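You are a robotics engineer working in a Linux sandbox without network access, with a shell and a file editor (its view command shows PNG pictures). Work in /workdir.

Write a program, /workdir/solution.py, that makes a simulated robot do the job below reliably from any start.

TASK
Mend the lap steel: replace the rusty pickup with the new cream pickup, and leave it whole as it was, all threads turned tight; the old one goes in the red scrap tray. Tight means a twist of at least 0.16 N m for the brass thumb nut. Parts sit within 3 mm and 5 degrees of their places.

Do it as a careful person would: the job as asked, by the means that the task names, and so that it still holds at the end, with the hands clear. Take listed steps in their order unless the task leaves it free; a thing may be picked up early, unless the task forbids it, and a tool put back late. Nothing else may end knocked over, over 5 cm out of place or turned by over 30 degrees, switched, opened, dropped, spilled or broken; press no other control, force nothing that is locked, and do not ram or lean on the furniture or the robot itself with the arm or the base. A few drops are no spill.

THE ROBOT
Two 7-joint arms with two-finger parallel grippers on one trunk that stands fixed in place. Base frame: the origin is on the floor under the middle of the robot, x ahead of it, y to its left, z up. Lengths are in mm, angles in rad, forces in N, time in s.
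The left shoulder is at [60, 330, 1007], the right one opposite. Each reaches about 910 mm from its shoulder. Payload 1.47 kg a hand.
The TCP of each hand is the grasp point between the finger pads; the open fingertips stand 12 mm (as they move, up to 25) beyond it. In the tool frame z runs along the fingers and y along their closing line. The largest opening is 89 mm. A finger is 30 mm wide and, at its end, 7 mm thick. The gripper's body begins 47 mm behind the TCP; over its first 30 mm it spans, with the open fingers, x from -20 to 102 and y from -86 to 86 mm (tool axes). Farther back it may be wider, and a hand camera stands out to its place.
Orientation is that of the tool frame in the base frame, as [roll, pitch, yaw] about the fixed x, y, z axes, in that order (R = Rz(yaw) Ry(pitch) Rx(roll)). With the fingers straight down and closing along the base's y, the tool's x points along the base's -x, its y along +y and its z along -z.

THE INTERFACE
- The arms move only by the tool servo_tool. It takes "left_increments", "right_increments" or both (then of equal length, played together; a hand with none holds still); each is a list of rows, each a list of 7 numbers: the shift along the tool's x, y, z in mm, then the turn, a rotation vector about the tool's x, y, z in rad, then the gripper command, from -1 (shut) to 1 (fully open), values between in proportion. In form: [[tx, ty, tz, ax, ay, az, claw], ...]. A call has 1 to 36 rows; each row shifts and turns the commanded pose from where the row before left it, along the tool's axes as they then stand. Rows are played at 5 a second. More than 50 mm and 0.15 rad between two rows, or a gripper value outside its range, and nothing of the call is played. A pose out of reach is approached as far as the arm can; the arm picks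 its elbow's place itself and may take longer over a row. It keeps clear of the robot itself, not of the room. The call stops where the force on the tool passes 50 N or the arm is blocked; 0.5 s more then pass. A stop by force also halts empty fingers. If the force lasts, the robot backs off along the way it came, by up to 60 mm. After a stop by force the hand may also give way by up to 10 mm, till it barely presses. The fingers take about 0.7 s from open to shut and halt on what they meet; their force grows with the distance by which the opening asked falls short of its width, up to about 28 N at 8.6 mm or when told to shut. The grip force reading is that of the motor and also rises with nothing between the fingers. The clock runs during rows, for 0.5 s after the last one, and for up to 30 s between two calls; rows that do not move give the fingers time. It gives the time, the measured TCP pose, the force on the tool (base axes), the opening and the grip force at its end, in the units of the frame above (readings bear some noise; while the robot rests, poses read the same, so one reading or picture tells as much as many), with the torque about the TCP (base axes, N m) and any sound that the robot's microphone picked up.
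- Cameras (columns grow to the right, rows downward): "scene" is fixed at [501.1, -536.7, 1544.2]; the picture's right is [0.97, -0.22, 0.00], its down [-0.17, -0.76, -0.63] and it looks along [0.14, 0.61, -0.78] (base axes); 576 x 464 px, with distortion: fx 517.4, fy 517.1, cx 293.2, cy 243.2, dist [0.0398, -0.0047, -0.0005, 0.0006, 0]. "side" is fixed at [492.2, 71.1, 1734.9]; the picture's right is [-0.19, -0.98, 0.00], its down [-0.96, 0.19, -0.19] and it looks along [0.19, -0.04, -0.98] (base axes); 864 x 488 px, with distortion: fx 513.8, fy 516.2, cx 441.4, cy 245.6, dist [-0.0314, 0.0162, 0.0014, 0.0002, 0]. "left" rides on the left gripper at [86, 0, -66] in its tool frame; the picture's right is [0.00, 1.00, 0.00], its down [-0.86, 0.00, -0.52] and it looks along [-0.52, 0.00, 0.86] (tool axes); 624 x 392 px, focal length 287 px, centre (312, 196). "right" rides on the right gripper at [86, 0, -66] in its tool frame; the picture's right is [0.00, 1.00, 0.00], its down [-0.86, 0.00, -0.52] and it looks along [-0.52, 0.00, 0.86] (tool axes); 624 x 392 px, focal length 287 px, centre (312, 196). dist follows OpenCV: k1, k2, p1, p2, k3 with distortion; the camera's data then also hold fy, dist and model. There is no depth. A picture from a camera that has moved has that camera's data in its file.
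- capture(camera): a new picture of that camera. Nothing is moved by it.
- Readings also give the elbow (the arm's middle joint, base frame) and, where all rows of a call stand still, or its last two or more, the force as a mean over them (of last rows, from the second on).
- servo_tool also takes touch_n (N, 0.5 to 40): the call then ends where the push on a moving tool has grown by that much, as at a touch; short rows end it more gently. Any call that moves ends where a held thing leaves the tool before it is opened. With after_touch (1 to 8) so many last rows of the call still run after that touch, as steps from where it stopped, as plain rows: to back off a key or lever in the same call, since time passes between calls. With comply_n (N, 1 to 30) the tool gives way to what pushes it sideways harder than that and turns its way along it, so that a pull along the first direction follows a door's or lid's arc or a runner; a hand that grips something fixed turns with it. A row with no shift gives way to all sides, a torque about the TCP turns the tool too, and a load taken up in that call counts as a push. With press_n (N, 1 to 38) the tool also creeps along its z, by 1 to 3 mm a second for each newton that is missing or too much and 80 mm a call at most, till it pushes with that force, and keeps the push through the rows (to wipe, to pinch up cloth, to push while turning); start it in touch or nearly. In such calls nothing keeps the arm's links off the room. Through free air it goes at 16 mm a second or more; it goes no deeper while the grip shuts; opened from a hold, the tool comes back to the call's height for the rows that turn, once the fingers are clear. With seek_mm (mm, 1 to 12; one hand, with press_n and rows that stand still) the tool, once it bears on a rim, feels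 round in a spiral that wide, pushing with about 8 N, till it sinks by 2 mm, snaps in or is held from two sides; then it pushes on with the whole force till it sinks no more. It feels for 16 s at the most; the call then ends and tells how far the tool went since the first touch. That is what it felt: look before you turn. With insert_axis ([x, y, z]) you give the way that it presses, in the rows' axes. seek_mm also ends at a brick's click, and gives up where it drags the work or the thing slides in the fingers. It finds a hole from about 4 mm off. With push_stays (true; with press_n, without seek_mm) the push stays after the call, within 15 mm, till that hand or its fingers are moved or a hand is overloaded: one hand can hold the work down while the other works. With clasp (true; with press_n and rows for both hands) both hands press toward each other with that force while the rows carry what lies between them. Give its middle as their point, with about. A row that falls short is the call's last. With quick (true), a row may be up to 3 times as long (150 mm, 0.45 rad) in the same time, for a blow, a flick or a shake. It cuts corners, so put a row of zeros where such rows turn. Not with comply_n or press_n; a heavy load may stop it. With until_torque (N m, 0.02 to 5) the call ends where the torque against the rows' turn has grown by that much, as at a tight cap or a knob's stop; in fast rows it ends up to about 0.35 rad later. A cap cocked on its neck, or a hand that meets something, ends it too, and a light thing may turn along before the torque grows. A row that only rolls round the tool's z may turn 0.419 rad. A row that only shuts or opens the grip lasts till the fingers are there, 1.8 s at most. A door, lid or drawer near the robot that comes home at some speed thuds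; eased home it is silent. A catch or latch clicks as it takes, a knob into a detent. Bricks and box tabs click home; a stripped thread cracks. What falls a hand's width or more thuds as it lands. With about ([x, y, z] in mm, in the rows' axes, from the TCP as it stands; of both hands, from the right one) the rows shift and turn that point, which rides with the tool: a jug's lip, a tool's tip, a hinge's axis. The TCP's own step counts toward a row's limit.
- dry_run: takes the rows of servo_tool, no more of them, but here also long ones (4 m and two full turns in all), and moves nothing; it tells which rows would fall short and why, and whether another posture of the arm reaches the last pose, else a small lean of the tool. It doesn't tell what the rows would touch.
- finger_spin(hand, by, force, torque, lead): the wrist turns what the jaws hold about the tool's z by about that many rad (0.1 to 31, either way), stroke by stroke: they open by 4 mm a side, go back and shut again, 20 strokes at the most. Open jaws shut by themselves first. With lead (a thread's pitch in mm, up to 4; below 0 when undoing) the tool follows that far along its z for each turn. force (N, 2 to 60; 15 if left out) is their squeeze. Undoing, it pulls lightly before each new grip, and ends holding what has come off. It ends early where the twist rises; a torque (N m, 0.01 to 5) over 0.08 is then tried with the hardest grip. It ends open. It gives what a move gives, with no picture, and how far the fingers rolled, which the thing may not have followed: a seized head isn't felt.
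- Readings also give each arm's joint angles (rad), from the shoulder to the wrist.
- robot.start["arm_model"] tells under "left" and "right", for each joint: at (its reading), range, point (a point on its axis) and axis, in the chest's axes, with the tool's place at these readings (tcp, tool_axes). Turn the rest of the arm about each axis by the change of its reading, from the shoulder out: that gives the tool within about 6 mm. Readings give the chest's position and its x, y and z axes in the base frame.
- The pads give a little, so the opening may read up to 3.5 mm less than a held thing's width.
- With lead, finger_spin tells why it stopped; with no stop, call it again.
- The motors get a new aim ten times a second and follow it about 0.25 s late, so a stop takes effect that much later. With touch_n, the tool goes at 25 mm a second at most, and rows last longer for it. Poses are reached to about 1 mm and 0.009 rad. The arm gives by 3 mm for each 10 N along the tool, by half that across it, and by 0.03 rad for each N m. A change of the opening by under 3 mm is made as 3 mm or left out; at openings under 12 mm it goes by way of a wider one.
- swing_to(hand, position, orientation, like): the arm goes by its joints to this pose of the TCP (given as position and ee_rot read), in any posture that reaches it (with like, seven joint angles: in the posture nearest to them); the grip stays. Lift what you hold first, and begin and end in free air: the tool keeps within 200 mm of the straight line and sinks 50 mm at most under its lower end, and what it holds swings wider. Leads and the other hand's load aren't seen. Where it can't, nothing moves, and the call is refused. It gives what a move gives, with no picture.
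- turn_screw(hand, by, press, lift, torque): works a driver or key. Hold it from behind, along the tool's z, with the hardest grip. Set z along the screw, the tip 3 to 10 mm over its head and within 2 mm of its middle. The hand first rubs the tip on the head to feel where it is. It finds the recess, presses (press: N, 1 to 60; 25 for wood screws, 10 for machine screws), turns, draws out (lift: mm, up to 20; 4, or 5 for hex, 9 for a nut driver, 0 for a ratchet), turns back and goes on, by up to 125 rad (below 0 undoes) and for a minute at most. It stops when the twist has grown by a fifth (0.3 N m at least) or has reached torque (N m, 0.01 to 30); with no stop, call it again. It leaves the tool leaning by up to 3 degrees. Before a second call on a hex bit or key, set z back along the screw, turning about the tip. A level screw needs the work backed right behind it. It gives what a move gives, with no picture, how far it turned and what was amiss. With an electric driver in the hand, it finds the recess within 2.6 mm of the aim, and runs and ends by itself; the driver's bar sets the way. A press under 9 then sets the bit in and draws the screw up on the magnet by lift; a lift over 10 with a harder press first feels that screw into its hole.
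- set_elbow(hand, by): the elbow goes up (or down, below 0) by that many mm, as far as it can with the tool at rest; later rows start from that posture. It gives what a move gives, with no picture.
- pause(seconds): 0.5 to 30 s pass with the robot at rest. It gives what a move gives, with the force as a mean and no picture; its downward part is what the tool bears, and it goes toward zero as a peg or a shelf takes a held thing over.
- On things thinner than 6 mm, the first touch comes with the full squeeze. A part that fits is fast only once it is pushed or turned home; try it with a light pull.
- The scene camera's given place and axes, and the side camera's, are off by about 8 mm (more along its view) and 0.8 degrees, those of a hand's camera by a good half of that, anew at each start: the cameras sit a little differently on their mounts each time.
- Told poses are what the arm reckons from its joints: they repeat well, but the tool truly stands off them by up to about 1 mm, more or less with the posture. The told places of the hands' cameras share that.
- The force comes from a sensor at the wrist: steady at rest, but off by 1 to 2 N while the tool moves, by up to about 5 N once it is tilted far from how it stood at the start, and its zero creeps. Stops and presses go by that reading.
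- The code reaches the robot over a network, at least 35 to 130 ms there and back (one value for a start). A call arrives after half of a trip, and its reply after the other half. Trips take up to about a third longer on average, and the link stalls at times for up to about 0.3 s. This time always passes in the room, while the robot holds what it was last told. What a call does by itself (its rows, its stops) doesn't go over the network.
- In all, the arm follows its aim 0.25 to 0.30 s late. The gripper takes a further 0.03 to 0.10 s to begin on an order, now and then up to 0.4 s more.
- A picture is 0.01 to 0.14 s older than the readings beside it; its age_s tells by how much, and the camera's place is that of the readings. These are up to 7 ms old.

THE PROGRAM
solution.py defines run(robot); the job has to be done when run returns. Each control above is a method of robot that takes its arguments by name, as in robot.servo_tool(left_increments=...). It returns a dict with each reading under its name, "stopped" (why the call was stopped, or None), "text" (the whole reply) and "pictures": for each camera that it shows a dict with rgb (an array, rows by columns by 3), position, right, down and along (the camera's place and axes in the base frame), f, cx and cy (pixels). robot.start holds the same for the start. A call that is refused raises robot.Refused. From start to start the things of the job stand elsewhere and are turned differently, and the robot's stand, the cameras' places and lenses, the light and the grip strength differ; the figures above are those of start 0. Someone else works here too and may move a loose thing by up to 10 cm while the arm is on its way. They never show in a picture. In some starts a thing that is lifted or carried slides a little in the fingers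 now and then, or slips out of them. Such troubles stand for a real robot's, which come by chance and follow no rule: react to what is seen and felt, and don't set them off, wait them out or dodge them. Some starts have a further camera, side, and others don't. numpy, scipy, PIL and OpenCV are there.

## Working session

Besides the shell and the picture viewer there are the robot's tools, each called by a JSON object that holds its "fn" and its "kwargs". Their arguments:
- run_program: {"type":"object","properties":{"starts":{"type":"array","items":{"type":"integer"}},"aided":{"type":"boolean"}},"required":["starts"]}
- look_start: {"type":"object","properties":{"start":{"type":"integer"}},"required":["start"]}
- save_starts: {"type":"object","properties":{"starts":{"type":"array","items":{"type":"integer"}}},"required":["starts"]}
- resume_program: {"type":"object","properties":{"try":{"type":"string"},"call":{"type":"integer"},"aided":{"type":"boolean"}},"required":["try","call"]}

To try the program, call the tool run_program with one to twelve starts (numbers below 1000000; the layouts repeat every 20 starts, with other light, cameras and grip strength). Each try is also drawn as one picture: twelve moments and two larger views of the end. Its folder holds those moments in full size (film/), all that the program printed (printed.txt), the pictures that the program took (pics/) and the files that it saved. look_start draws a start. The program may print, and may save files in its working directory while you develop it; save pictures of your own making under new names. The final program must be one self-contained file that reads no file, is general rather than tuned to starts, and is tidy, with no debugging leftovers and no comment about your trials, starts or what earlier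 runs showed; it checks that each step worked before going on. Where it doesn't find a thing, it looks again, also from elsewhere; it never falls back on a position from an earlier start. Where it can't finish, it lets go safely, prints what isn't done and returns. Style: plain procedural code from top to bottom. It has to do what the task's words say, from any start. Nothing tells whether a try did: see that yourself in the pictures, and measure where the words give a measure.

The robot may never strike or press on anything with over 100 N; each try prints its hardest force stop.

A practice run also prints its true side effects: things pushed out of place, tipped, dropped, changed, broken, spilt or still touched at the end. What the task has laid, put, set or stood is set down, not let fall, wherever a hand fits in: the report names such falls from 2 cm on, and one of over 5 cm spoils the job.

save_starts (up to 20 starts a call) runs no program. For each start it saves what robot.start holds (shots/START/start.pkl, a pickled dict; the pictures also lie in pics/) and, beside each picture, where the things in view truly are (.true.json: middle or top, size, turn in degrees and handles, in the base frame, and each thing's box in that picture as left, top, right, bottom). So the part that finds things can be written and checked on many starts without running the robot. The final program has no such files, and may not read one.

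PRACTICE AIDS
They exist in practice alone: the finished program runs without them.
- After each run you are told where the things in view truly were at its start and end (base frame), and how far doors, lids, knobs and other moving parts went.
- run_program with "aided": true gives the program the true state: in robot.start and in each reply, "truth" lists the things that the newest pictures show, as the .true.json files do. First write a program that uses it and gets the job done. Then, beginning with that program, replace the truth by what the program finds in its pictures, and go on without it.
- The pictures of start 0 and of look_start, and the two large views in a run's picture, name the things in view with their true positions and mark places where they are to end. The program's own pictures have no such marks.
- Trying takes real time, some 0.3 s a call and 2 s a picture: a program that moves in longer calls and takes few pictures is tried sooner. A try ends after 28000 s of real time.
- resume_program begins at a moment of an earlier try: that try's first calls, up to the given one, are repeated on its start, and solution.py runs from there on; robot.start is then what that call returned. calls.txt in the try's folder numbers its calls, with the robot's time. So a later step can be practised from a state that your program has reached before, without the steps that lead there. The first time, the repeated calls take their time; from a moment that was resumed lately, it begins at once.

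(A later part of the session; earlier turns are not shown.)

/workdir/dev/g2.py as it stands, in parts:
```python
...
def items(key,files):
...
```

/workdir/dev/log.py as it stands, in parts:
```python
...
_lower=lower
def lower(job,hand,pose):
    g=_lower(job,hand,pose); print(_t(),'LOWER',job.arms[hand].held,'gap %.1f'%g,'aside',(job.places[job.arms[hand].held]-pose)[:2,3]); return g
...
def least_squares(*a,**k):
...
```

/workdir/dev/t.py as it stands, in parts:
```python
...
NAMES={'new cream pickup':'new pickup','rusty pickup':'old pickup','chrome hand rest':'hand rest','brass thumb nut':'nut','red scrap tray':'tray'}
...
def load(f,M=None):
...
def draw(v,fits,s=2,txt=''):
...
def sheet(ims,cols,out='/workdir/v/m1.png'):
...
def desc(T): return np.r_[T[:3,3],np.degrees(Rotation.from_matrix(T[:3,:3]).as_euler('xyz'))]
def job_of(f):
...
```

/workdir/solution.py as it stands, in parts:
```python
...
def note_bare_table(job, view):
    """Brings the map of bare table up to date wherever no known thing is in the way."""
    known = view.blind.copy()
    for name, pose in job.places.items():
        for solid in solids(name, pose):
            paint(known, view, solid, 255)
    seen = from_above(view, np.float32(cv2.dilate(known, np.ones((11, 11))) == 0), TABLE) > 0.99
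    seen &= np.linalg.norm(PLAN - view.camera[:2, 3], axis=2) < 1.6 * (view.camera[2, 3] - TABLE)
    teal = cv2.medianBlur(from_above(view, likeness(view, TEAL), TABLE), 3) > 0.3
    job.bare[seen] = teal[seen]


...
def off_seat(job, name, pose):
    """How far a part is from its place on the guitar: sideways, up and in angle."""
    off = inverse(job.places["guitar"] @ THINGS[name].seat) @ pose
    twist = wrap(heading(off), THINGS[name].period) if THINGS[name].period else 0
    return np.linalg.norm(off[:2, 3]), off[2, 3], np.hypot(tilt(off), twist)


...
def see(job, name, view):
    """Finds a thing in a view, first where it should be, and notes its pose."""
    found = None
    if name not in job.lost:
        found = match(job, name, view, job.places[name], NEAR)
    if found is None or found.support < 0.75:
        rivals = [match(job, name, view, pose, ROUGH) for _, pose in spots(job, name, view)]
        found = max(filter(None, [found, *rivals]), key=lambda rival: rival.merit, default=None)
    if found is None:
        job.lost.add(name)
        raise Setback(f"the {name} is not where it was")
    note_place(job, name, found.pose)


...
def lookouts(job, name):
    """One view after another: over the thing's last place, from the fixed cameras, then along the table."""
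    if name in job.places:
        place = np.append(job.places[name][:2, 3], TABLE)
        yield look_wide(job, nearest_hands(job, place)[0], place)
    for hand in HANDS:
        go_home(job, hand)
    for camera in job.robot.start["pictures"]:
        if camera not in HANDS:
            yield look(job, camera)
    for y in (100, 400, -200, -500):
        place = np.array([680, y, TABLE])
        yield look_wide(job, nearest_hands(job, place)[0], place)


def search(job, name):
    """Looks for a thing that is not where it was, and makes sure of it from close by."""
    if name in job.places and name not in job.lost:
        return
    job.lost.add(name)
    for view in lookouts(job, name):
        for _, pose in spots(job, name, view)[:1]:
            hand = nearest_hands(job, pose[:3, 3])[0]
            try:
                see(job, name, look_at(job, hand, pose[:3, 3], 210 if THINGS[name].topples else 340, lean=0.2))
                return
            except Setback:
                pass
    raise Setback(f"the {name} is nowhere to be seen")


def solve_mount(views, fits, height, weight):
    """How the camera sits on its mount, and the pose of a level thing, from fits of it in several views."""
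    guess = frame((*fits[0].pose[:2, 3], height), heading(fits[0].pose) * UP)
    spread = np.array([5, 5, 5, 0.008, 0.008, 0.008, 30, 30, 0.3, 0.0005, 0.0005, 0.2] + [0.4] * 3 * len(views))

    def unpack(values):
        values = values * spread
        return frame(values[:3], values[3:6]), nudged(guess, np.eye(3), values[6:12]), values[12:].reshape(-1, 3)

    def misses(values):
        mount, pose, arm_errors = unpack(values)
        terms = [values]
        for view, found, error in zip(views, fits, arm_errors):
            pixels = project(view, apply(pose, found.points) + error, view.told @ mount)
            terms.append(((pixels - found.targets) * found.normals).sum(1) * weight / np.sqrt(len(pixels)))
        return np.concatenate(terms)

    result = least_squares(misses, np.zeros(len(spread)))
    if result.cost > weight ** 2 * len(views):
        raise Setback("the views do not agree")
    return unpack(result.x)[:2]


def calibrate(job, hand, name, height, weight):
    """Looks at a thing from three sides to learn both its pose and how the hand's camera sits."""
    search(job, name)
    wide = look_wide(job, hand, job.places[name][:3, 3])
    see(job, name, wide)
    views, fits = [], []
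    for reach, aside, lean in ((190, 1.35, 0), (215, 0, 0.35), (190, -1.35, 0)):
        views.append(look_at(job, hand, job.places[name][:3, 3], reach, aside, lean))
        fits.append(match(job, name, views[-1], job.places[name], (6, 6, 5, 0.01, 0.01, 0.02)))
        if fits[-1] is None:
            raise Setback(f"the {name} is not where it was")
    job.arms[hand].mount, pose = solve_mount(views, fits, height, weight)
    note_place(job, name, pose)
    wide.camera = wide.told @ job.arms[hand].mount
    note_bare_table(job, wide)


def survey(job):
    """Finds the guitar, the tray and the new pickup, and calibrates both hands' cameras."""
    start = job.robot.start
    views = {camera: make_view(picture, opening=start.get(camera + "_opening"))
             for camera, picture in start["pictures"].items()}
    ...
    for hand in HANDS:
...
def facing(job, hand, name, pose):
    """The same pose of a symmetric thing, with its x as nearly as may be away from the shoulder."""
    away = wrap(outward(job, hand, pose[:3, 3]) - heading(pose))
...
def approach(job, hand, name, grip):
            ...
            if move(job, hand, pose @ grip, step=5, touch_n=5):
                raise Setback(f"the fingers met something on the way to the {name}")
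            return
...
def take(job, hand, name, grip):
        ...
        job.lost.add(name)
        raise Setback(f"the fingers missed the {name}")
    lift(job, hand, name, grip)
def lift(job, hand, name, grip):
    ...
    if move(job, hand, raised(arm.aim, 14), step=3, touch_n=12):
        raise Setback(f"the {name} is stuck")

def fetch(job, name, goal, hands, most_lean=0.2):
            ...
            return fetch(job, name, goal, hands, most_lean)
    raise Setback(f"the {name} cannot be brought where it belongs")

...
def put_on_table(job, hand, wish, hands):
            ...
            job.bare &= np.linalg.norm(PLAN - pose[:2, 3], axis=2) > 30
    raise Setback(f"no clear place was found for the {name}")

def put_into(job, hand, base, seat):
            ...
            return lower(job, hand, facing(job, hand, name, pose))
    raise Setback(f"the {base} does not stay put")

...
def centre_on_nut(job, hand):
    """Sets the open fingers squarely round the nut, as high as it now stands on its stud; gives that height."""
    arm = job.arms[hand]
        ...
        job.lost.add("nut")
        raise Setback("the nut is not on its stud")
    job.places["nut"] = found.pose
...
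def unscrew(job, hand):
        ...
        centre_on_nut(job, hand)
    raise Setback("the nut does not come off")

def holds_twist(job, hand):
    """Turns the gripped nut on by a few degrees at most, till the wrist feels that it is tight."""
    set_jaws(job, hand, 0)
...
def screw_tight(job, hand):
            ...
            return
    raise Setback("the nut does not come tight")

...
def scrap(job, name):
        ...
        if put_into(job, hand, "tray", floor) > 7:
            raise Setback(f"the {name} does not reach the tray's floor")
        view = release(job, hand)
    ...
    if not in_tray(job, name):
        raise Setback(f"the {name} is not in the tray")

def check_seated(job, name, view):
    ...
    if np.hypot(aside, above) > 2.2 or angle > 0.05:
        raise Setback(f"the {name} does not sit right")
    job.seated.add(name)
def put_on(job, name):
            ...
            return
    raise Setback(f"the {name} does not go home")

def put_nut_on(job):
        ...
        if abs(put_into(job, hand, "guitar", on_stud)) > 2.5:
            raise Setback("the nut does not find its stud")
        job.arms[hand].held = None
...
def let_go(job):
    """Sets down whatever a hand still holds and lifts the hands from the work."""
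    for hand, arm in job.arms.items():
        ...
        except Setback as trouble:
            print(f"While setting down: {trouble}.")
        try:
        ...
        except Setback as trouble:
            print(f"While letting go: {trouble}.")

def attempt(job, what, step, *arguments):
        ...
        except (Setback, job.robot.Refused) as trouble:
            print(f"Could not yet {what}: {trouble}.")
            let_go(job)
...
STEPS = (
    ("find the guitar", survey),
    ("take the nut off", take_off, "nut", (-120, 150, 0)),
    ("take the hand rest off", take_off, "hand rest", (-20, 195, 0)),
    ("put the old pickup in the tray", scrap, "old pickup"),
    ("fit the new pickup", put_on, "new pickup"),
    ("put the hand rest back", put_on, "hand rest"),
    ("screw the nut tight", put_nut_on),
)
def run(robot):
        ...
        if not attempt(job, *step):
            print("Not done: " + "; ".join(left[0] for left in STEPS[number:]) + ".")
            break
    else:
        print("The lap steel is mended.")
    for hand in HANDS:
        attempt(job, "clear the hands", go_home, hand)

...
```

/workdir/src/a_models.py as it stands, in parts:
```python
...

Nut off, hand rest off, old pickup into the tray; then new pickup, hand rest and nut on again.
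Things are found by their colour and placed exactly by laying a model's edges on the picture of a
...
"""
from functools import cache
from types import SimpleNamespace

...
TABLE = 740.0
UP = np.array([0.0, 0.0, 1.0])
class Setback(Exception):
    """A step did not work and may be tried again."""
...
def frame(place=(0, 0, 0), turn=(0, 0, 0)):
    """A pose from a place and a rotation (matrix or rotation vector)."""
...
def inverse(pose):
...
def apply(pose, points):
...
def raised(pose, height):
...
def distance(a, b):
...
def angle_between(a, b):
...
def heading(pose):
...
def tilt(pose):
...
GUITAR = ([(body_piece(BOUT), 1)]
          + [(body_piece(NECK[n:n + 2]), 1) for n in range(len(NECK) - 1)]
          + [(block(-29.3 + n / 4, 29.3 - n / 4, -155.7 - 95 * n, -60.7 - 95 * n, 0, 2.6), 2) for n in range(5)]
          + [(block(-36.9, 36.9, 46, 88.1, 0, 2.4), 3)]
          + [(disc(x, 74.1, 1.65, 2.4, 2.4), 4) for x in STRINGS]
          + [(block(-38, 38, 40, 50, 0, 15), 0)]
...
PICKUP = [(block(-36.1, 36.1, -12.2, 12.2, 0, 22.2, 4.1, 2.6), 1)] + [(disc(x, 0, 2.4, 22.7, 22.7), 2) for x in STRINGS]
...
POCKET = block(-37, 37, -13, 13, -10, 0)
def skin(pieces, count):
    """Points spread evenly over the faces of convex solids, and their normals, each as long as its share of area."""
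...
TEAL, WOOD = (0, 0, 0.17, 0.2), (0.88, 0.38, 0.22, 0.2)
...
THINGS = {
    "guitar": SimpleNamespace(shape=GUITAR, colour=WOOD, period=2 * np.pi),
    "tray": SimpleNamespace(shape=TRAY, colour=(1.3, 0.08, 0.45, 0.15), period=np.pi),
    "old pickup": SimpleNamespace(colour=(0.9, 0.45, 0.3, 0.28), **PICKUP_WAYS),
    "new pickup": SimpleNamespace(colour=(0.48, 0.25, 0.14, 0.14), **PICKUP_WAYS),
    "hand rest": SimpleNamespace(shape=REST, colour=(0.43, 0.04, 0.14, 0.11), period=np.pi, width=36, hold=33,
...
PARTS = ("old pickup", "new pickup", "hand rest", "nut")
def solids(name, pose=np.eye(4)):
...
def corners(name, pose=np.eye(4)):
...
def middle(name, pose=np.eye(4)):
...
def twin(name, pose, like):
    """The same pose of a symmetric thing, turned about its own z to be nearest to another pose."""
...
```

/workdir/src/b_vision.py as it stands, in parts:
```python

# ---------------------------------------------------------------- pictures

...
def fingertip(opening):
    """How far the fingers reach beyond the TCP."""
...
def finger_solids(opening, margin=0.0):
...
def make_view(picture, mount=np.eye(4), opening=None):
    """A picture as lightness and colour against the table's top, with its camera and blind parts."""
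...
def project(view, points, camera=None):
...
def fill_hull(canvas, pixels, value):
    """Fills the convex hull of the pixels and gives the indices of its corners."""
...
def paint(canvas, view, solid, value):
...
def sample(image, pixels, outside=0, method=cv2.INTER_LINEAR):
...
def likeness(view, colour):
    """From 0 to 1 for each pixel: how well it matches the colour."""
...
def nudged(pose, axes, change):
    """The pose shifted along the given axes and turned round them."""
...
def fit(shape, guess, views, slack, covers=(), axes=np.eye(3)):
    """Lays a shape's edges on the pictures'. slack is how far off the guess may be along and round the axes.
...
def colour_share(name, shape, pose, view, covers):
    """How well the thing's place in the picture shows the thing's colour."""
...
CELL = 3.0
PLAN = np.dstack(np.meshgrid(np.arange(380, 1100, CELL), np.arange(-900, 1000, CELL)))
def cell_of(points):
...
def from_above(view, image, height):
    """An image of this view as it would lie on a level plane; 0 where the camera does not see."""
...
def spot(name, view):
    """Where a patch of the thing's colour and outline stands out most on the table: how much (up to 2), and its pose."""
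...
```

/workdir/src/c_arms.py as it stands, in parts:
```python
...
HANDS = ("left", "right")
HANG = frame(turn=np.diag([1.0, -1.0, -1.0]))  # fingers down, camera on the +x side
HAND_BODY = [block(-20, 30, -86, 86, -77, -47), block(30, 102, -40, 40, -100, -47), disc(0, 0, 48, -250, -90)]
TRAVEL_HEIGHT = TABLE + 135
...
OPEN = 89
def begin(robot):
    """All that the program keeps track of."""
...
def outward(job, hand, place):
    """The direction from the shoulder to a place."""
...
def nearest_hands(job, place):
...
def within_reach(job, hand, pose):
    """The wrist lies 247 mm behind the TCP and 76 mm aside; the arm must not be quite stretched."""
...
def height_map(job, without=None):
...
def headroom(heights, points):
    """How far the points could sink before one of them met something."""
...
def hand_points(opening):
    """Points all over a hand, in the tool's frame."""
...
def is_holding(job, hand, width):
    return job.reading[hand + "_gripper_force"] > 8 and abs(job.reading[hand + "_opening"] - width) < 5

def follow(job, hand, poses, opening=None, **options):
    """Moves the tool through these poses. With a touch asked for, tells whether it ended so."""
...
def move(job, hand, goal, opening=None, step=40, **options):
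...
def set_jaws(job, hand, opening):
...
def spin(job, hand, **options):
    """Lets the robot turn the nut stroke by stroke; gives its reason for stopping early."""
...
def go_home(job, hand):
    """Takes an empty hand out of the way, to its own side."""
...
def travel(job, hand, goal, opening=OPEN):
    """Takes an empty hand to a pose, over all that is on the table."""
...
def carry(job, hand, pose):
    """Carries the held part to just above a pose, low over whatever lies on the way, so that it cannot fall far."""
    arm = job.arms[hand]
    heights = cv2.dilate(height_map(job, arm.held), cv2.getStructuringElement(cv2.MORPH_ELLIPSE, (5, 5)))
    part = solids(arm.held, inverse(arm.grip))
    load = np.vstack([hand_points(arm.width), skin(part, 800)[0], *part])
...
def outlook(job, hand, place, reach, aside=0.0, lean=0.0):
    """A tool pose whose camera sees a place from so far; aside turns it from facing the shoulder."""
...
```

```bash
cd /workdir && cat > src/d_seeing.py <<'EOF'


# ---------------------------------------------------------------- finding things

NEAR = (3, 3, 0.8, 0.002, 0.002, 0.03)
ROUGH = (12, 12, 3, 0.003, 0.003, 0.1)
ASKEW = (3, 3, 3, 0.1, 0.1, 0.1)


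def look(job, camera):
    picture = job.robot.capture(camera=camera)["pictures"][camera]
    if camera in HANDS:
        return make_view(picture, job.arms[camera].mount, job.reading[camera + "_opening"])
    return make_view(picture)


def look_at(job, hand, place, reach, aside=0.0, lean=0.0):
    pose = outlook(job, hand, place, reach, aside, lean)
    travel(job, hand, raised(pose, max(0, 20 - headroom(height_map(job), apply(pose, hand_points(OPEN))))))
    return look(job, hand)


def look_wide(job, hand, place):
    return look_at(job, hand, place, 400, lean=0.45)


def look_round(job, hand, place):
    """Three close views of a place, from different sides."""
    return [look_at(job, hand, place, *stand) for stand in ((190, 1.35, 0), (215, 0, 0.35), (190, -1.35, 0))]


def note_bare_table(job, view):
    """Brings the map of bare table up to date wherever no known thing is in the way."""
    known = view.blind.copy()
    for name, pose in job.places.items():
        for solid in solids(name, pose):
            paint(known, view, solid, 255)
    seen = from_above(view, np.float32(cv2.dilate(known, np.ones((11, 11))) == 0), TABLE) > 0.99
    seen &= np.linalg.norm(PLAN - view.camera[:2, 3], axis=2) < 1.6 * (view.camera[2, 3] - TABLE)
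    teal = cv2.medianBlur(from_above(view, likeness(view, TEAL), TABLE), 3) > 0.3
    job.bare[seen] = teal[seen]


def note_place(job, name, pose):
    job.places[name] = pose
    job.lost.discard(name)
    if name == "guitar":
        for part in job.seated:
            job.places[part] = pose @ THINGS[part].seat


def note_lost(job, name):
    job.lost.add(name)
    job.seated.discard(name)


def off_seat(job, name, pose):
    """How far a part is from its place on the guitar: sideways, up and in angle."""
    seat = job.places["guitar"] @ THINGS[name].seat
    off = inverse(seat) @ twin(name, pose, seat)
    return np.linalg.norm(off[:2, 3]), off[2, 3], angle_between(off, np.eye(4))


def covers_of(job, name, pose):
    """The solids of the parts that may hide this thing."""
    top = corners(name, pose)[:, 2].max() if name != "guitar" else 0
    return [solid for other in set(PARTS) & set(job.places) - {name} - job.lost
            if corners(other, job.places[other])[:, 2].max() > top for solid in solids(other, job.places[other])]


def match(job, name, views, guess, slack, axes=np.eye(3)):
    """Fits a thing near a guess; gives the fit if its edges and its colour are there, and a pickup's poles."""
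    shape, covers = THINGS[name].shape, covers_of(job, name, guess)
    if shape is PICKUP and "guitar" in job.places:
        aside, above, angle = off_seat(job, name, guess)
        if aside < 4 and above < 10 and angle < 0.15:  # the pocket hides its foot
            shape = [(np.maximum(solid, (-np.inf, -np.inf, 10 - above)), material) for solid, material in shape]
    found = fit(shape, guess, views, slack, covers, axes)
    if found.support < 0.6 or (THINGS[name].shape is PICKUP and len(found.marks) > 10 and found.marks.mean() < 0.45):
        return None
    return found if np.mean([colour_share(name, shape, found.pose, view, covers) for view in views]) > 0.3 else None


def best_of(fits):
    return max(filter(None, fits), key=lambda found: found.merit, default=None)


def see(job, name, view):
    """Finds a thing where it should be or else standing on the table nearby, and notes its pose."""
    found = None if name in job.lost else match(job, name, [view], job.places[name], NEAR)
    if found is None or found.support < 0.75:
        score, pose = spot(name, view)
        found = best_of([found, match(job, name, [view], pose, ROUGH) if score > 0.4 else None])
    if found is None:
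        note_lost(job, name)
        raise Setback(f"the {name} is not where it was")
    note_place(job, name, found.pose)


def see_in_hand(job, hand, view):
    """Measures how the held part sits between the fingers; tells whether that worked."""
    arm = job.arms[hand]
    guess, axes = view.tool @ inverse(arm.grip), view.tool[:3, :3]
    as_taken = match(job, arm.held, [view], guess, (1, 1, 0.6, 0.01, 0.012, 0.01), axes)
    slid = match(job, arm.held, [view], guess, (6, 1, 6, 0.015, 0.2, 0.015), axes)
    found = as_taken if as_taken and (not slid or as_taken.support > slid.support - 0.08) else slid
    if found:
        job.places[arm.held] = found.pose
        arm.grip = inverse(found.pose) @ view.tool
    return bool(found)


def regions(job, name, view):
    """A number for each pixel by what it should show: 0 table, 1 wood, 254 none of the work, 255 a finger."""
    guitar = job.places["guitar"]
    rows, columns = np.nonzero(job.bare)
    table = PLAN[rows, columns][cv2.convexHull(np.c_[columns, rows], returnPoints=False).ravel()]
    rays = np.dstack([(np.dstack(np.meshgrid(*map(np.arange, view.blind.shape[::-1]))) - view.centre) / view.f,
                      np.ones(view.blind.shape)]) @ view.camera[:3, :3].T
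    ground = view.camera[:3, 3] + rays * (TABLE - view.camera[2, 3]) / np.minimum(rays[..., 2:], -0.1)
    top = np.zeros(PLAN.shape[:2], np.uint8)
    fill_hull(top, cell_of(table), 1)
    on_table = sample(cv2.erode(top, np.ones((3, 3))), cell_of(ground), 0, cv2.INTER_NEAREST) > 0
    numbers = np.where(on_table & (apply(inverse(guitar), ground)[..., 0] < 110), 0, 254).astype(np.uint8)
    for solid, material in GUITAR + [(POCKET[POCKET[:, 2] == 0], 6)]:
        paint(numbers, view, apply(guitar, solid), material or 3)
    for number, other in enumerate(set(job.places) - {name, "guitar"} - job.lost, 7):
        for solid in solids(other, job.places[other]):
            paint(numbers, view, solid, number)
    return np.maximum(cv2.dilate(numbers, np.ones((5, 5))), view.blind)


def evidence(job, name, view):
    """From -1 to 1 for each pixel: whether it shows the part. A colour that is common where it lies counts little."""
    numbers = regions(job, name, view)
    like = likeness(view, THINGS[name].colour)
    wood = numbers == 1
    if name == "old pickup" and wood.any():  # rust has the hue of wood, but is darker and mottled
        light = view.colour[..., 0]
        mottle = cv2.medianBlur(np.uint8(np.minimum(abs(light - cv2.GaussianBlur(light, (0, 0), 3)) * 1000, 255)), 7)
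        dark = np.percentile(light[wood], 60) - light
        like[wood] *= (np.clip((mottle - 8.0) / 10, 0, 1) * np.clip((dark - 0.1) / 0.2, 0, 1))[wood]
    common = np.bincount(numbers.ravel(), like.ravel(), 256) / np.maximum(np.bincount(numbers.ravel(), None, 256), 1)
    common[254] = 1
    return np.minimum(2 * like - 1, np.maximum(1 - 1.5 * common, 0)[numbers]) * (numbers < 255)


def covered(views, maps, surface, turns, places):
    """For many poses at once: the evidence that the part's outline takes in, in square mm."""
    points, normals = surface
    total = np.zeros(len(places))
    for view, image in zip(views, maps):
        seen = (view.camera[:3, :3].T @ turns).astype(np.float32)
        at = seen @ points.T + np.float32(apply(inverse(view.camera), places))[..., None]
        depth = np.maximum(at[:, 2], 20)
        area = np.maximum(-(at * (seen @ normals.T)).sum(1), 0) / depth ** 3
        pixels = (at[:, :2] / depth[:, None]).transpose(0, 2, 1) * view.f + np.float32(view.centre)
        total += (area * sample(image, pixels)).sum(1) * (view.camera[2, 3] - TABLE) ** 2
    return total / len(views)


def hunt(job, name, views):
    """The likeliest poses of a part, however it lies: random poses on the evidence, each then improved by trials."""
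    dice = np.random.default_rng(0)
    maps = [np.float32(evidence(job, name, view)) for view in views]
    centre = middle(name)
    surface = np.float32(skin([solid - centre for solid in solids(name)], 240))
    odds = np.array([np.maximum(cv2.blur(image, (7, 7)), 0) ** 2 for image in maps], float)
    if not odds.any():
        return []
    count = 12000
    which, rows, columns = np.unravel_index(dice.choice(odds.size, count, p=odds.ravel() / odds.sum()), odds.shape)
    cameras = np.array([view.camera for view in views])[which]
    rays = np.c_[(np.c_[columns, rows] - views[0].centre) / views[0].f, np.ones(count)]
    rays = (cameras[:, :3, :3] @ rays[..., None])[..., 0]
    hits = cameras[:, :3, 3] + rays * (dice.uniform(TABLE, TABLE + 70, (count, 1)) - cameras[:, 2:3, 3]) / rays[:, 2:]
    turns = (Rotation.from_rotvec(dice.uniform(-np.pi, np.pi, (count, 1)) * UP)
             * Rotation.from_rotvec(dice.normal(size=(count, 3)) * dice.choice((0.05, 0.5, 2), (count, 1))))
    places = hits - turns.apply(dice.choice(surface[0], count)) * dice.uniform(0, 1, (count, 1))
    scores = covered(views, maps, surface, turns.as_matrix(), places)
    for number, spread in enumerate(np.geomspace(1, 0.1, 24)):
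        kept = np.argsort(-scores)[:300 - 10 * number].repeat(8)
        jumps = dice.normal(size=(len(kept), 6)) * spread * (np.arange(len(kept)) % 8 > 0)[:, None]
        turns, places = Rotation.from_rotvec(0.25 * jumps[:, 3:]) * turns[kept], places[kept] + 6 * jumps[:, :3]
        places[:, 2] = np.clip(places[:, 2], TABLE + 8, TABLE + 85)
        scores = covered(views, maps, surface, turns.as_matrix(), places)
        winners = np.arange(0, len(kept), 8) + scores.reshape(-1, 8).argmax(1)
        turns, places, scores = turns[winners], places[winners], scores[winners]
    poses = []
    for n in np.argsort(-scores)[:(scores > 40).sum()]:
        pose = frame(places[n], turns[n].as_matrix()) @ frame(-centre)
        if all(distance(pose, other) > 8 or angle_between(twin(name, pose, other), other) > 0.3 for other in poses):
            poses.append(pose)
    return poses


def pin_down(job, name, views):
    """The pose of a part, however it lies, from close views; None if it does not show there."""
    guesses = hunt(job, name, views)[:6] + [job.places["guitar"] @ THINGS[name].seat]
    if THINGS[name].shape is PICKUP:  # its outline does not tell which face has the poles
        guesses += [guesses[0] @ frame(middle(name), (n * np.pi / 2, 0, 0)) @ frame(-middle(name)) for n in (1, 2, 3)]
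    found = best_of(match(job, name, views, guess, ASKEW) for guess in guesses)
    return found and found.pose


def lookouts(job, name):
    """One view after another: over the thing's last place, from the fixed cameras, then along the table."""
    if name in job.places:
        place = np.append(job.places[name][:2, 3], TABLE)
        yield look_wide(job, nearest_hands(job, place)[0], place)
    for hand in HANDS:
        go_home(job, hand)
    for camera in job.robot.start["pictures"]:
        if camera not in HANDS:
            yield look(job, camera)
    for y in (100, 400, -200, -500):
        place = np.array([640, y, TABLE])
        yield look_wide(job, nearest_hands(job, place)[0], place)


def search(job, name):
    """Looks for a thing that is not where it was, and makes sure of it from close by."""
    if name in job.places and name not in job.lost:
        return
    note_lost(job, name)
    for view in lookouts(job, name):
        if name in PARTS:
            for guess in hunt(job, name, [view])[:1]:
                place = middle(name, guess)
                pose = pin_down(job, name, look_round(job, nearest_hands(job, place)[0], place))
                if pose is not None:
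                    return note_place(job, name, pose)
        else:
            score, guess = spot(name, view)
            if score > 0.4:
                place = guess[:3, 3]
                with suppress(Setback):
                    return see(job, name, look_at(job, nearest_hands(job, place)[0], place, 340, lean=0.2))
    raise Setback(f"the {name} is nowhere to be seen")


def solve_mount(views, fits, height, weight):
    """How the camera sits on its mount, and the pose of a level thing, from fits of it in several views."""
    guess = frame((*fits[0].pose[:2, 3], height), heading(fits[0].pose) * UP)
    spread = np.array([5, 5, 5, 0.008, 0.008, 0.008, 30, 30, 0.3, 0.0005, 0.0005, 0.2] + [0.4] * 3 * len(views))

    def unpack(values):
        values = values * spread
        return frame(values[:3], values[3:6]), nudged(guess, np.eye(3), values[6:12]), values[12:].reshape(-1, 3)

    def misses(values):
        mount, pose, arm_errors = unpack(values)
        terms = [values]
        for view, found, error in zip(views, fits, arm_errors):
            pixels = project(view, apply(pose, found.points) + error, view.told @ mount)
            terms.append(((pixels - found.targets) * found.normals).sum(1) * weight / np.sqrt(len(pixels)))
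        return np.concatenate(terms)

    result = least_squares(misses, np.zeros(len(spread)))
    if result.cost > weight ** 2 * len(views):
        raise Setback("the views do not agree")
    return unpack(result.x)[:2]


def calibrate(job, hand, name, height, weight):
    """Looks at a thing from three sides to learn both its pose and how the hand's camera sits."""
    search(job, name)
    wide = look_wide(job, hand, job.places[name][:3, 3])
    see(job, name, wide)
    views = look_round(job, hand, job.places[name][:3, 3])
    fits = [match(job, name, [view], job.places[name], (6, 6, 5, 0.01, 0.01, 0.02)) for view in views]
    if not all(fits):
        raise Setback(f"the {name} is not where it was")
    job.arms[hand].mount, pose = solve_mount(views, fits, height, weight)
    note_place(job, name, pose)
    wide.camera = wide.told @ job.arms[hand].mount
    note_bare_table(job, wide)


def survey(job):
    """Finds the guitar, the tray and the new pickup, and calibrates both hands' cameras."""
    start = job.robot.start
    views = {camera: make_view(picture, opening=start.get(camera + "_opening"))
             for camera, picture in start["pictures"].items()}
    for name in {"guitar", "tray", "new pickup"} - set(job.places):
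        score, pose = max((spot(name, view) for view in views.values()), key=lambda item: item[0])
        if score > 0.5:
            note_place(job, name, pose)
    for hand in HANDS:
        note_bare_table(job, views[hand])
    search(job, "guitar")
    job.worker, helper = nearest_hands(job, job.places["guitar"][:3, 3])
    calibrate(job, helper, "tray", TABLE, weight=4)
    calibrate(job, job.worker, "guitar", TABLE + 42, weight=10)
EOF
cat > src/e_job.py <<'EOF'


# ---------------------------------------------------------------- choosing grips and places

HOVER = 40
SHORT_OF = frame(-HOVER * UP)
LEANS = np.arange(-0.4, 1.16, 0.025)  # about the closing line; above 0 the camera rises


def facing(job, hand, name, pose):
    """The same pose of a symmetric thing, with its x as nearly as may be away from the shoulder."""
    return twin(name, pose, frame(turn=outward(job, hand, pose[:3, 3]) * UP))


def wide_of(width):
    return min(width + 17, OPEN)


def fits_at(job, hand, heights, tool, width):
    """Whether a hand can come to this pose with open fingers, and close them, without meeting anything."""
    stages = ((tool, width), (tool, wide_of(width)), (tool @ SHORT_OF, wide_of(width)))
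    return (within_reach(job, hand, tool) and within_reach(job, hand, raised(tool, HOVER))
            and all(headroom(heights, apply(pose, hand_points(opening))) > 1 for pose, opening in stages))


def square_grip(job, hand, name, poses, most_lean):
    """The usual grip on an upright part, leaning as little as lets the hand take it to all these poses."""
    heights, thing = height_map(job, name), THINGS[name]
    for lean in np.arange(0, most_lean + 0.01, 0.05):
        grip = frame((thing.hold + 14 * np.sin(lean)) * UP) @ HANG @ frame(turn=(0, lean, 0))
        tools = [facing(job, hand, name, pose) @ grip for pose in poses]
        if (tilt(poses[0]) < 0.25 and fits_at(job, hand, heights, tools[0], thing.width)
                and all(within_reach(job, hand, raised(tool, HOVER)) for tool in tools)):
            return grip
    return None


def pinches(name, pose):
    """The many ways to pinch a part as it lies: how awkward each is, the tool's pose and the width."""
    for (axis, width, point), side in product(THINGS[name].pinches, (-1, 1)):
        across = side * pose[:3, :3] @ axis
        if abs(across[2]) < 0.55:
            ahead = np.cross(UP, across) / np.hypot(*across[:2])
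            level = frame(apply(pose, point), np.array([ahead, across, np.cross(ahead, across)]).T)
            for lean, aside, depth in product(np.arange(-3, 6) * 0.15, (-10, -5, 0, 5, 10), np.arange(9, -5, -2.6)):
                cost = 0.5 * abs(lean) + abs(across[2]) + 0.02 * (abs(aside) - depth) + 0.005 * (abs(point[0]) + width)
                yield cost, level @ frame(turn=(0, lean, 0)) @ frame((aside, 0, depth - fingertip(width))), width


def setting_lean(name, grip, width):
    """How the tool is to lean when it sets the part on the table, and how poor the outcome is.

    Upright is best. A part that cannot be righted in one go is laid on its side, to be taken anew.
    """
    part = inverse(grip)
    ups = np.array([np.sin(LEANS), 0 * LEANS, -np.cos(LEANS)])
    hand = np.vstack([*finger_solids(width), *finger_solids(wide_of(width)), *HAND_BODY])
    hand_first = (hand @ ups).min(0) < (corners(name, part) @ ups).min(0) + 2.5
    tilts = np.arccos(np.clip(part[:3, 2] @ ups, -1, 1))
    costs = np.where(tilts < THINGS[name].steady, tilts, 2 + abs(tilts - np.pi / 2)) + 0.2 * abs(LEANS) + 9 * hand_first
    return LEANS[costs.argmin()], costs.min()


def any_grip(job, name):
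    """The hand, tool pose and width with which a part is best taken as it lies and set down again."""
    pose, heights = job.places[name], height_map(job, name)
    plans = sorted(((cost + setting_lean(name, inverse(pose) @ tool, width)[1], tool, width)
                    for cost, tool, width in pinches(name, pose)), key=lambda plan: plan[0])
    hands = nearest_hands(job, pose[:3, 3])
    for (_, tool, width), hand in product(plans, hands):
        if fits_at(job, hand, heights, tool, width):
            return hand, tool, width
    raise Setback(f"there is no way to take the {name} as it lies")


def resting(job, hand, place):
    """The pose in which a hand sets its part on the table at a place."""
    arm = job.arms[hand]
    lean, _ = setting_lean(arm.held, arm.grip, arm.width)
    pose = frame(turn=outward(job, hand, place) * UP) @ HANG @ frame(turn=(0, lean, 0)) @ inverse(arm.grip)
    return frame(place - (*middle(arm.held, pose)[:2], corners(arm.held, pose)[:, 2].min())) @ pose


def room_for(job, name):
    """For each cell of the table, how far bare table reaches beyond the part's ends there."""
    bare = np.uint8(job.bare & (height_map(job, name) == TABLE))
    return cv2.distanceTransform(bare, cv2.DIST_L2, 5) * CELL - max(corners(name)[:, 0].max(), 30)


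def free_place(job, hand, wish, taker):
    """A place on the bare table for the held part, near the wished one, from which the taker can have it."""
    arm = job.arms[hand]
    heights, room = height_map(job, arm.held), room_for(job, arm.held)[::3, ::3]
    places = PLAN[::3, ::3][room > 8]
    for n in np.argsort(np.linalg.norm(places - wish[:2], axis=1) - 3 * np.minimum(room[room > 8], 30)):
        place = np.append(places[n], TABLE)
        if (within_reach(job, taker, frame(place + 2 * HOVER * UP) @ HANG)
                and fits_at(job, hand, heights, resting(job, hand, place) @ arm.grip, arm.width)):
            return place
    raise Setback(f"there is no room to put the {arm.held} down")


# ---------------------------------------------------------------- taking and placing

def approach(job, hand, name, tool, width):
    """Looks at a part from just short of a tool pose and, if it is where it was thought to be, closes in."""
    before = job.places[name]
    travel(job, hand, tool @ SHORT_OF, wide_of(width))
    see(job, "guitar" if name in job.seated else name, look(job, hand))
    pose = twin(name, job.places[name], before)
    if distance(before, pose) > 10 or angle_between(before, pose) > 0.2:
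        return False
    job.places[name], tool = pose, pose @ inverse(before) @ tool
    move(job, hand, tool @ SHORT_OF @ frame(10 * UP))
    if move(job, hand, tool, step=5, touch_n=5):
        note_lost(job, name)
        raise Setback(f"the fingers met something on the way to the {name}")
    return True


def lift(job, hand, name, grip, width):
    arm = job.arms[hand]
    if not is_holding(job, hand, width):
        note_lost(job, name)
        raise Setback(f"the fingers missed the {name}")
    arm.held, arm.grip, arm.width = name, grip, width
    job.seated.discard(name)
    if move(job, hand, raised(arm.aim, 14), step=3, touch_n=12):
        raise Setback(f"the {name} is stuck")


def take(job, hand, name, tool, width):
    """Picks a part up; tells whether it was still there to be picked up so."""
    grip = inverse(job.places[name]) @ tool
    if not approach(job, hand, name, tool, width):
        return False
    set_jaws(job, hand, 0)
    lift(job, hand, name, grip, width)
    return True


def fetch(job, name, seat, most_lean=0.2):
    """Takes a part squarely, in a hand that reaches the seat. One that lies askew or too far off is first moved."""
    hands = nearest_hands(job, seat[:3, 3])
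    for _ in range(7):
        search(job, name)
        grips = {hand: square_grip(job, hand, name, [job.places[name], seat], most_lean) for hand in hands}
        hand = next((hand for hand in hands if grips[hand] is not None), None)
        if hand:
            if take(job, hand, name, facing(job, hand, name, job.places[name]) @ grips[hand], THINGS[name].width):
                return hand
        else:
            hand, tool, width = any_grip(job, name)
            if take(job, hand, name, tool, width):
                put_on_table(job, hand, job.places[name][:3, 3], hands[0])
    raise Setback(f"the {name} cannot be brought where it belongs")


def bring(job, hand, pose):
    """Carries the held part over a pose. A pickup crosses the guitar's edge lengthwise, between stud and hand rest."""
    name = job.arms[hand].held
    if THINGS[name].shape is PICKUP:
        lane = [facing(job, hand, name, job.places["guitar"] @ frame((x, -28, 0))) for x in (0, -130)]
        stops = lane if off_seat(job, name, job.places[name])[0] < 10 else []
        if (off_seat(job, name, pose)[0] < 10) != bool(stops):
            for stop in stops or lane[::-1]:
                if tilt(job.places[name]) < 0.3 and off_seat(job, name, job.places[name])[0] > 130 or stops:
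                    carry(job, hand, stop)
    carry(job, hand, pose)


def lower(job, hand, pose):
    """Lowers the held part to a pose till it touches; gives how far above the pose it stopped."""
    arm = job.arms[hand]
    height = (job.places[arm.held] - pose)[2, 3]
    move(job, hand, raised(pose, height) @ arm.grip)
    if height < 15 or not move(job, hand, raised(pose, 13) @ arm.grip, step=4, touch_n=4):
        move(job, hand, raised(pose, -6) @ arm.grip, step=1.5, touch_n=4)
    return (job.places[arm.held] - pose)[2, 3]


def release(job, hand):
    """Opens the fingers, draws them back and gives a picture of what they left."""
    arm = job.arms[hand]
    arm.held = None
    set_jaws(job, hand, wide_of(arm.width))
    move(job, hand, arm.aim @ SHORT_OF, step=10)
    return look(job, hand)


def put_on_table(job, hand, wish, taker):
    name = job.arms[hand].held
    for _ in range(4):
        place = free_place(job, hand, wish, taker)
        bring(job, hand, resting(job, hand, place))
        view = look(job, hand)
        see_in_hand(job, hand, view)
        note_bare_table(job, view)
        column, row = np.round(cell_of(place)).astype(int)
        if room_for(job, name)[row, column] > 0:
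            if lower(job, hand, resting(job, hand, place)) < 12:
                view = release(job, hand)
                with suppress(Setback):  # a part that has rolled over is searched for when it is needed
                    see(job, name, view)
                return
            job.bare &= np.linalg.norm(PLAN - place[:2], axis=2) > 30
    raise Setback(f"no clear place was found for the {name}")


def put_into(job, hand, base, seat):
    """Lowers the held part to its seat in the tray or on the guitar; gives how far above it stopped."""
    name = job.arms[hand].held
    for _ in range(3):
        before = job.places[base] @ seat
        bring(job, hand, facing(job, hand, name, before))
        view = look(job, hand)
        if not see_in_hand(job, hand, view):
            raise Setback(f"the {name} does not sit well in the fingers")
        see(job, base, view)
        pose = job.places[base] @ seat
        if distance(before, pose) < 10:
            return lower(job, hand, twin(name, pose, job.places[name]))
    raise Setback(f"the {base} does not stay put")


# ---------------------------------------------------------------- the nut

NUT_GRIP = frame(THINGS["nut"].hold * UP) @ HANG
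TIGHT = 0.24  # N m, half as much again as the job asks for


def on_stud(job):
    aside, above, angle = off_seat(job, "nut", job.places["nut"])
    return aside < 2.5 and above < 10 and angle < 0.12


def go_to_nut(job, hand):
    if not approach(job, hand, "nut", facing(job, hand, "nut", job.places["nut"]) @ NUT_GRIP, THINGS["nut"].width):
        raise Setback("the nut is not where it was")


def centre_on_nut(job, hand):
    """Sets the open fingers squarely round the nut, as high as it now stands on its stud; gives that height."""
    arm = job.arms[hand]
    view = look(job, hand)
    see(job, "guitar", view)
    seat = job.places["guitar"] @ THINGS["nut"].seat
    height = np.clip((arm.aim - seat)[2, 3] - THINGS["nut"].hold, 0, 6)
    found = match(job, "nut", [view], raised(seat, height), (0.4, 0.4, 3, 0.01, 0.01, 0))
    if found is None:
        note_lost(job, "nut")
        raise Setback("the nut is not on its stud")
    height = (found.pose - seat)[2, 3]
    job.places["nut"] = frame(seat[:3, 3] + height * UP, heading(arm.aim) * UP)
    move(job, hand, job.places["nut"] @ NUT_GRIP, step=3)
    return height


def unscrew(job, hand):
    go_to_nut(job, hand)
    job.seated.discard("nut")
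    for _ in range(7):
        spin(job, hand, by=-31, lead=-1)
        if is_holding(job, hand, THINGS["nut"].width):
            return lift(job, hand, "nut", NUT_GRIP, THINGS["nut"].width)
        centre_on_nut(job, hand)
    raise Setback("the nut does not come off")


def holds_twist(job, hand):
    """Turns the gripped nut on by a few degrees at most, till the wrist feels that it is tight."""
    idle, twist = job.reading[hand + "_moment"][2], 0
    set_jaws(job, hand, 0)
    for _ in range(10):
        follow(job, hand, [job.arms[hand].aim @ frame(turn=0.015 * UP)] * 4)
        twist = job.reading[hand + "_moment"][2] - idle
        if twist > 0.2:
            break
    set_jaws(job, hand, wide_of(THINGS["nut"].width))
    return twist > 0.2


def screw_tight(job, hand):
    for turn in (3, 31, 31, 31, 31, 31):
        stopped = spin(job, hand, by=turn, lead=1, torque=TIGHT)
        height = centre_on_nut(job, hand)
        if stopped and height < 1.8 and holds_twist(job, hand):
            return
    raise Setback("the nut does not come tight")


# ---------------------------------------------------------------- the steps

def take_nut_off(job):
    hand, name = job.worker, "nut"
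    search(job, "guitar")
    search(job, name)
    beside = apply(job.places["guitar"], (-135, 75, 0))
    if on_stud(job):
        unscrew(job, hand)
        put_on_table(job, hand, beside, hand)
    elif corners(name, job.places[name])[:, 2].min() > TABLE + 15 or tilt(job.places[name]) > 0.2:
        hand, tool, width = any_grip(job, name)
        if not take(job, hand, name, tool, width):
            raise Setback("the nut is not where it was")
        put_on_table(job, hand, beside, job.worker)


def take_rest_off(job):
    """Stands the hand rest across the fretboard, out of the pickups' way."""
    name, stand = "hand rest", frame((0, -84, 0))
    search(job, "guitar")
    hand = fetch(job, name, job.places["guitar"] @ stand, most_lean=0.45)
    if put_into(job, hand, "guitar", stand) > 6:
        raise Setback(f"the {name} does not come to stand")
    see(job, name, release(job, hand))


def in_tray(job, name):
    points = apply(inverse(job.places["tray"]), corners(name, job.places[name]))
    return (abs(points) < (69, 49, 34)).all()


def scrap(job, name):
    for thing in ("guitar", "tray", name):
        search(job, thing)
    floor = frame(4 * UP)
    if not in_tray(job, name):
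        hand = fetch(job, name, job.places["tray"] @ floor)
        if put_into(job, hand, "tray", floor) > 7:
            raise Setback(f"the {name} does not reach the tray's floor")
        view = release(job, hand)
        see(job, "tray", view)
        see(job, name, view)
    if not in_tray(job, name):
        raise Setback(f"the {name} is not in the tray")


def is_seated(job, name):
    aside, above, angle = off_seat(job, name, job.places[name])
    return np.hypot(aside, above) < 2.2 and angle < 0.05


def check_seated(job, name, view):
    see(job, "guitar", view)
    found = match(job, name, [view], job.places["guitar"] @ THINGS[name].seat, (0.5, 0.5, 0.3, 0.003, 0.003, 0.005))
    if found and found.support > 0.75:
        job.places[name] = found.pose
    else:
        note_lost(job, name)
        search(job, name)
    if not is_seated(job, name):
        raise Setback(f"the {name} does not sit right")
    job.seated.add(name)


def put_on(job, name):
    """Fits a pickup or the hand rest to the guitar; where it catches, pushes a little, then tries just beside."""
    search(job, "guitar")
    search(job, name)
    if is_seated(job, name):
        return job.seated.add(name)
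    seat = THINGS[name].seat
    hand = fetch(job, name, job.places["guitar"] @ seat, most_lean=0.45)
    for beside in ((0, 0, 0), (0, 0.8, 0), (0, -0.8, 0), (0.8, 0, 0), (-0.8, 0, 0)):
        gap = put_into(job, hand, "guitar", frame(beside) @ seat)
        if gap > 2.5:
            move(job, hand, raised(job.arms[hand].aim, -gap - 5), step=1, touch_n=10)
        if off_seat(job, name, job.places[name])[1] < 2.5:
            return check_seated(job, name, release(job, hand))
    raise Setback(f"the {name} does not go home")


def put_nut_on(job):
    hand, name = job.worker, "nut"
    search(job, "guitar")
    search(job, name)
    if on_stud(job):
        go_to_nut(job, hand)
    else:
        thread = raised(THINGS[name].seat, 6)
        hand = fetch(job, name, job.places["guitar"] @ thread, most_lean=0)
        if abs(put_into(job, hand, "guitar", thread)) > 2.5:
            raise Setback("the nut does not find its stud")
        job.arms[hand].held = None
    screw_tight(job, hand)
    move(job, hand, raised(job.arms[hand].aim, HOVER), step=10)
    view = look_at(job, hand, apply(job.places["guitar"], (-15, 0, 0)), 200)
    check_seated(job, "nut", view)
    check_seated(job, "hand rest", view)


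def let_go(job):
    """Sets down whatever a hand still holds and lifts the hands from the work."""
    for hand, arm in job.arms.items():
        try:
            if arm.held:
                put_on_table(job, hand, job.places[arm.held][:3, 3], hand)
        except (Setback, job.robot.Refused) as trouble:
            print(f"While setting down: {trouble}.")
        try:
            if arm.held:
                move(job, hand, raised(arm.aim, TABLE + 15 - arm.aim[2, 3]), step=3, touch_n=4)
                note_lost(job, arm.held)
                arm.held = None
            if arm.opening == 0:
                set_jaws(job, hand, wide_of(max(job.reading[hand + "_opening"], 24)))
            if arm.aim[2, 3] < TRAVEL_HEIGHT - 20:
                move(job, hand, raised(arm.aim, TRAVEL_HEIGHT - 10 - arm.aim[2, 3]), step=10)
        except (Setback, job.robot.Refused) as trouble:
            print(f"While letting go: {trouble}.")


TRIES = 10


def attempt(job, what, step, *arguments):
    for _ in range(TRIES):
        try:
            step(job, *arguments)
            return True
        except (Setback, job.robot.Refused) as trouble:
            print(f"Could not yet {what}: {trouble}.")
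            let_go(job)
    return False


STEPS = (
    ("find the guitar", survey),
    ("take the nut off", take_nut_off),
    ("take the hand rest off", take_rest_off),
    ("put the old pickup in the tray", scrap, "old pickup"),
    ("fit the new pickup", put_on, "new pickup"),
    ("put the hand rest back", put_on, "hand rest"),
    ("screw the nut tight", put_nut_on),
)


def run(robot):
    job = begin(robot)
    for number, step in enumerate(STEPS):
        if not attempt(job, *step):
            print("Not done: " + "; ".join(left[0] for left in STEPS[number:]) + ".")
            break
    else:
        print("The lap steel is mended.")
    for hand in HANDS:
        attempt(job, "clear the hands", go_home, hand)
EOF
python3 - <<'EOF'
p='/workdir/src/a_models.py'; s=open(p).read()
s=s.replace("from functools import cache\n","from contextlib import suppress\nfrom functools import cache\nfrom itertools import product\n")
open(p,'w').write(s)
p='/workdir/src/c_arms.py'; s=open(p).read()
s=s.replace("""    heights = cv2.dilate(height_map(job, arm.held), cv2.getStructuringElement(cv2.MORPH_ELLIPSE, (5, 5)))
""","""    heights = np.maximum(height_map(job, arm.held), TABLE + 31)  # the tray may have been moved into the way
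    heights = cv2.dilate(heights, cv2.getStructuringElement(cv2.MORPH_ELLIPSE, (5, 5)))
""")
open(p,'w').write(s)
p='/workdir/src/e_job.py'; s=open(p).read()
a=s.index("def bring("); b=s.index("def lower(")
s=s[:a]+'''def bring(job, hand, pose):
    """Carries the held part over a pose. To and from its pocket, a pickup keeps to a lane clear of stud and hand rest."""
    name = job.arms[hand].held
    if THINGS[name].shape is PICKUP:
        lane = [facing(job, hand, name, job.places["guitar"] @ frame((x, -28, 0))) for x in (0, -130)]
        start, end = (off_seat(job, name, place)[0] for place in (job.places[name], pose))
        for stop in lane if start < 10 < end else lane[::-1] if end < 10 and start > 100 else []:
            carry(job, hand, stop)
    carry(job, hand, pose)


'''+s[b:]
open(p,'w').write(s)
EOF
cat > dev/t4.py <<'EOF'
exec(open('/workdir/dev/t.py').read())
def show(job,name,views,poses):
    out=[]
    for v in views:
        e=evidence(job,name,v); im=draw(v,[(name,SimpleNamespace(pose=p)) for p in poses[:1]],1)
        out+=[im,cv2.cvtColor(np.uint8((e+1)*127),cv2.COLOR_GRAY2BGR)]
    return out
ims=[]
for name,run,ids in (('old pickup','017_start6',(18,)),('old pickup','017_start6',(41,19)),('old pickup','017_start3',(24,)),('hand rest','017_start3',(16,)),('new pickup','017_start5',(25,)),('nut','017_start6',(18,))):
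    V=[]
    for i in ids:
        job,v,h=job_of(f'runs/{run}/p{i:03}.pkl'); V.append(v)
    job.lost.add(name)
    t=time.time(); P=hunt(job,name,V); t=time.time()-t
    tr=[x for x in pickle.load(open(V[0].name,'rb'))['truth'] if NAMES.get(x['name'])==name][0]
    print(name,run,ids,'%.1fs'%t,len(P),'true',tr['centre'],tr['yaw'],tr['tilt'])
    for p in P[:3]: print('    ',middle(name,p),desc(p)[3:],np.degrees(tilt(p)).round())
    ims+=show(job,name,V[:1],P)
sheet([cv2.resize(i,None,fx=.65,fy=.65) for i in ims],4)
EOF
python3 dev/t4.py
```

```text
old pickup 017_start6 (18,) 0.5s 27 true [639.0, 145.0, 776.0] -75.0 60
     [633.33 144.16 750.03] [ 177.35  -68.31 -141.24] 112.0
     [632.45 141.94 762.82] [ 178.92  -68.11 -139.37] 112.0
     [629.8  144.68 774.01] [-129.05  -83.65   13.74] 94.0
old pickup 017_start6 (41, 19) 0.9s 38 true [639.0, 145.0, 776.0] -75.0 60
     [641.33 143.6  783.68] [-158.28  -62.18   13.05] 116.0
     [645.92 149.26 779.45] [ 177.14  -47.95 -110.62] 132.0
     [634.63 146.51 765.48] [178.81 -55.61  18.35] 124.0
old pickup 017_start3 (24,) 0.4s 52 true [735.0, 201.0, 783.0] -90.0 0
     [686.65 273.06 824.15] [33.7  -9.21 47.43] 35.0
     [700.9  291.39 799.7 ] [14.05  9.94 18.5 ] 17.0
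     [701.01 295.11 793.87] [23.68  0.19 14.09] 24.0
hand rest 017_start3 (16,) 0.5s 42 true [735.0, 200.0, 794.0] -90.0 0
     [742.22 198.91 814.66] [ 4.65 13.62  2.94] 14.0
     [742.62 199.22 799.8 ] [14.79  4.85  2.07] 16.0
     [726.89 200.15 825.  ] [  -7.12   33.21 -178.  ] 34.0
new pickup 017_start5 (25,) 0.6s 42 true [737.0, 251.0, 785.0] 90.0 11
     [667.07 251.8  753.95] [ 43.57  41.78 179.34] 57.0
     [692.53 250.53 761.72] [  73.87   62.61 -169.1 ] 83.0
     [693.91 246.96 771.25] [   6.54   45.96 -176.01] 46.0
nut 017_start6 (18,) 0.5s 20 true [604.0, 354.0, 759.0] -77.0 0
     [607.19 325.72 809.17] [ -5.49  46.48 -92.82] 47.0
     [607.27 336.02 796.03] [ -4.97  50.98 -94.18] 51.0
     [607.4  326.5  807.92] [-149.56    3.79  -15.58] 149.0
```

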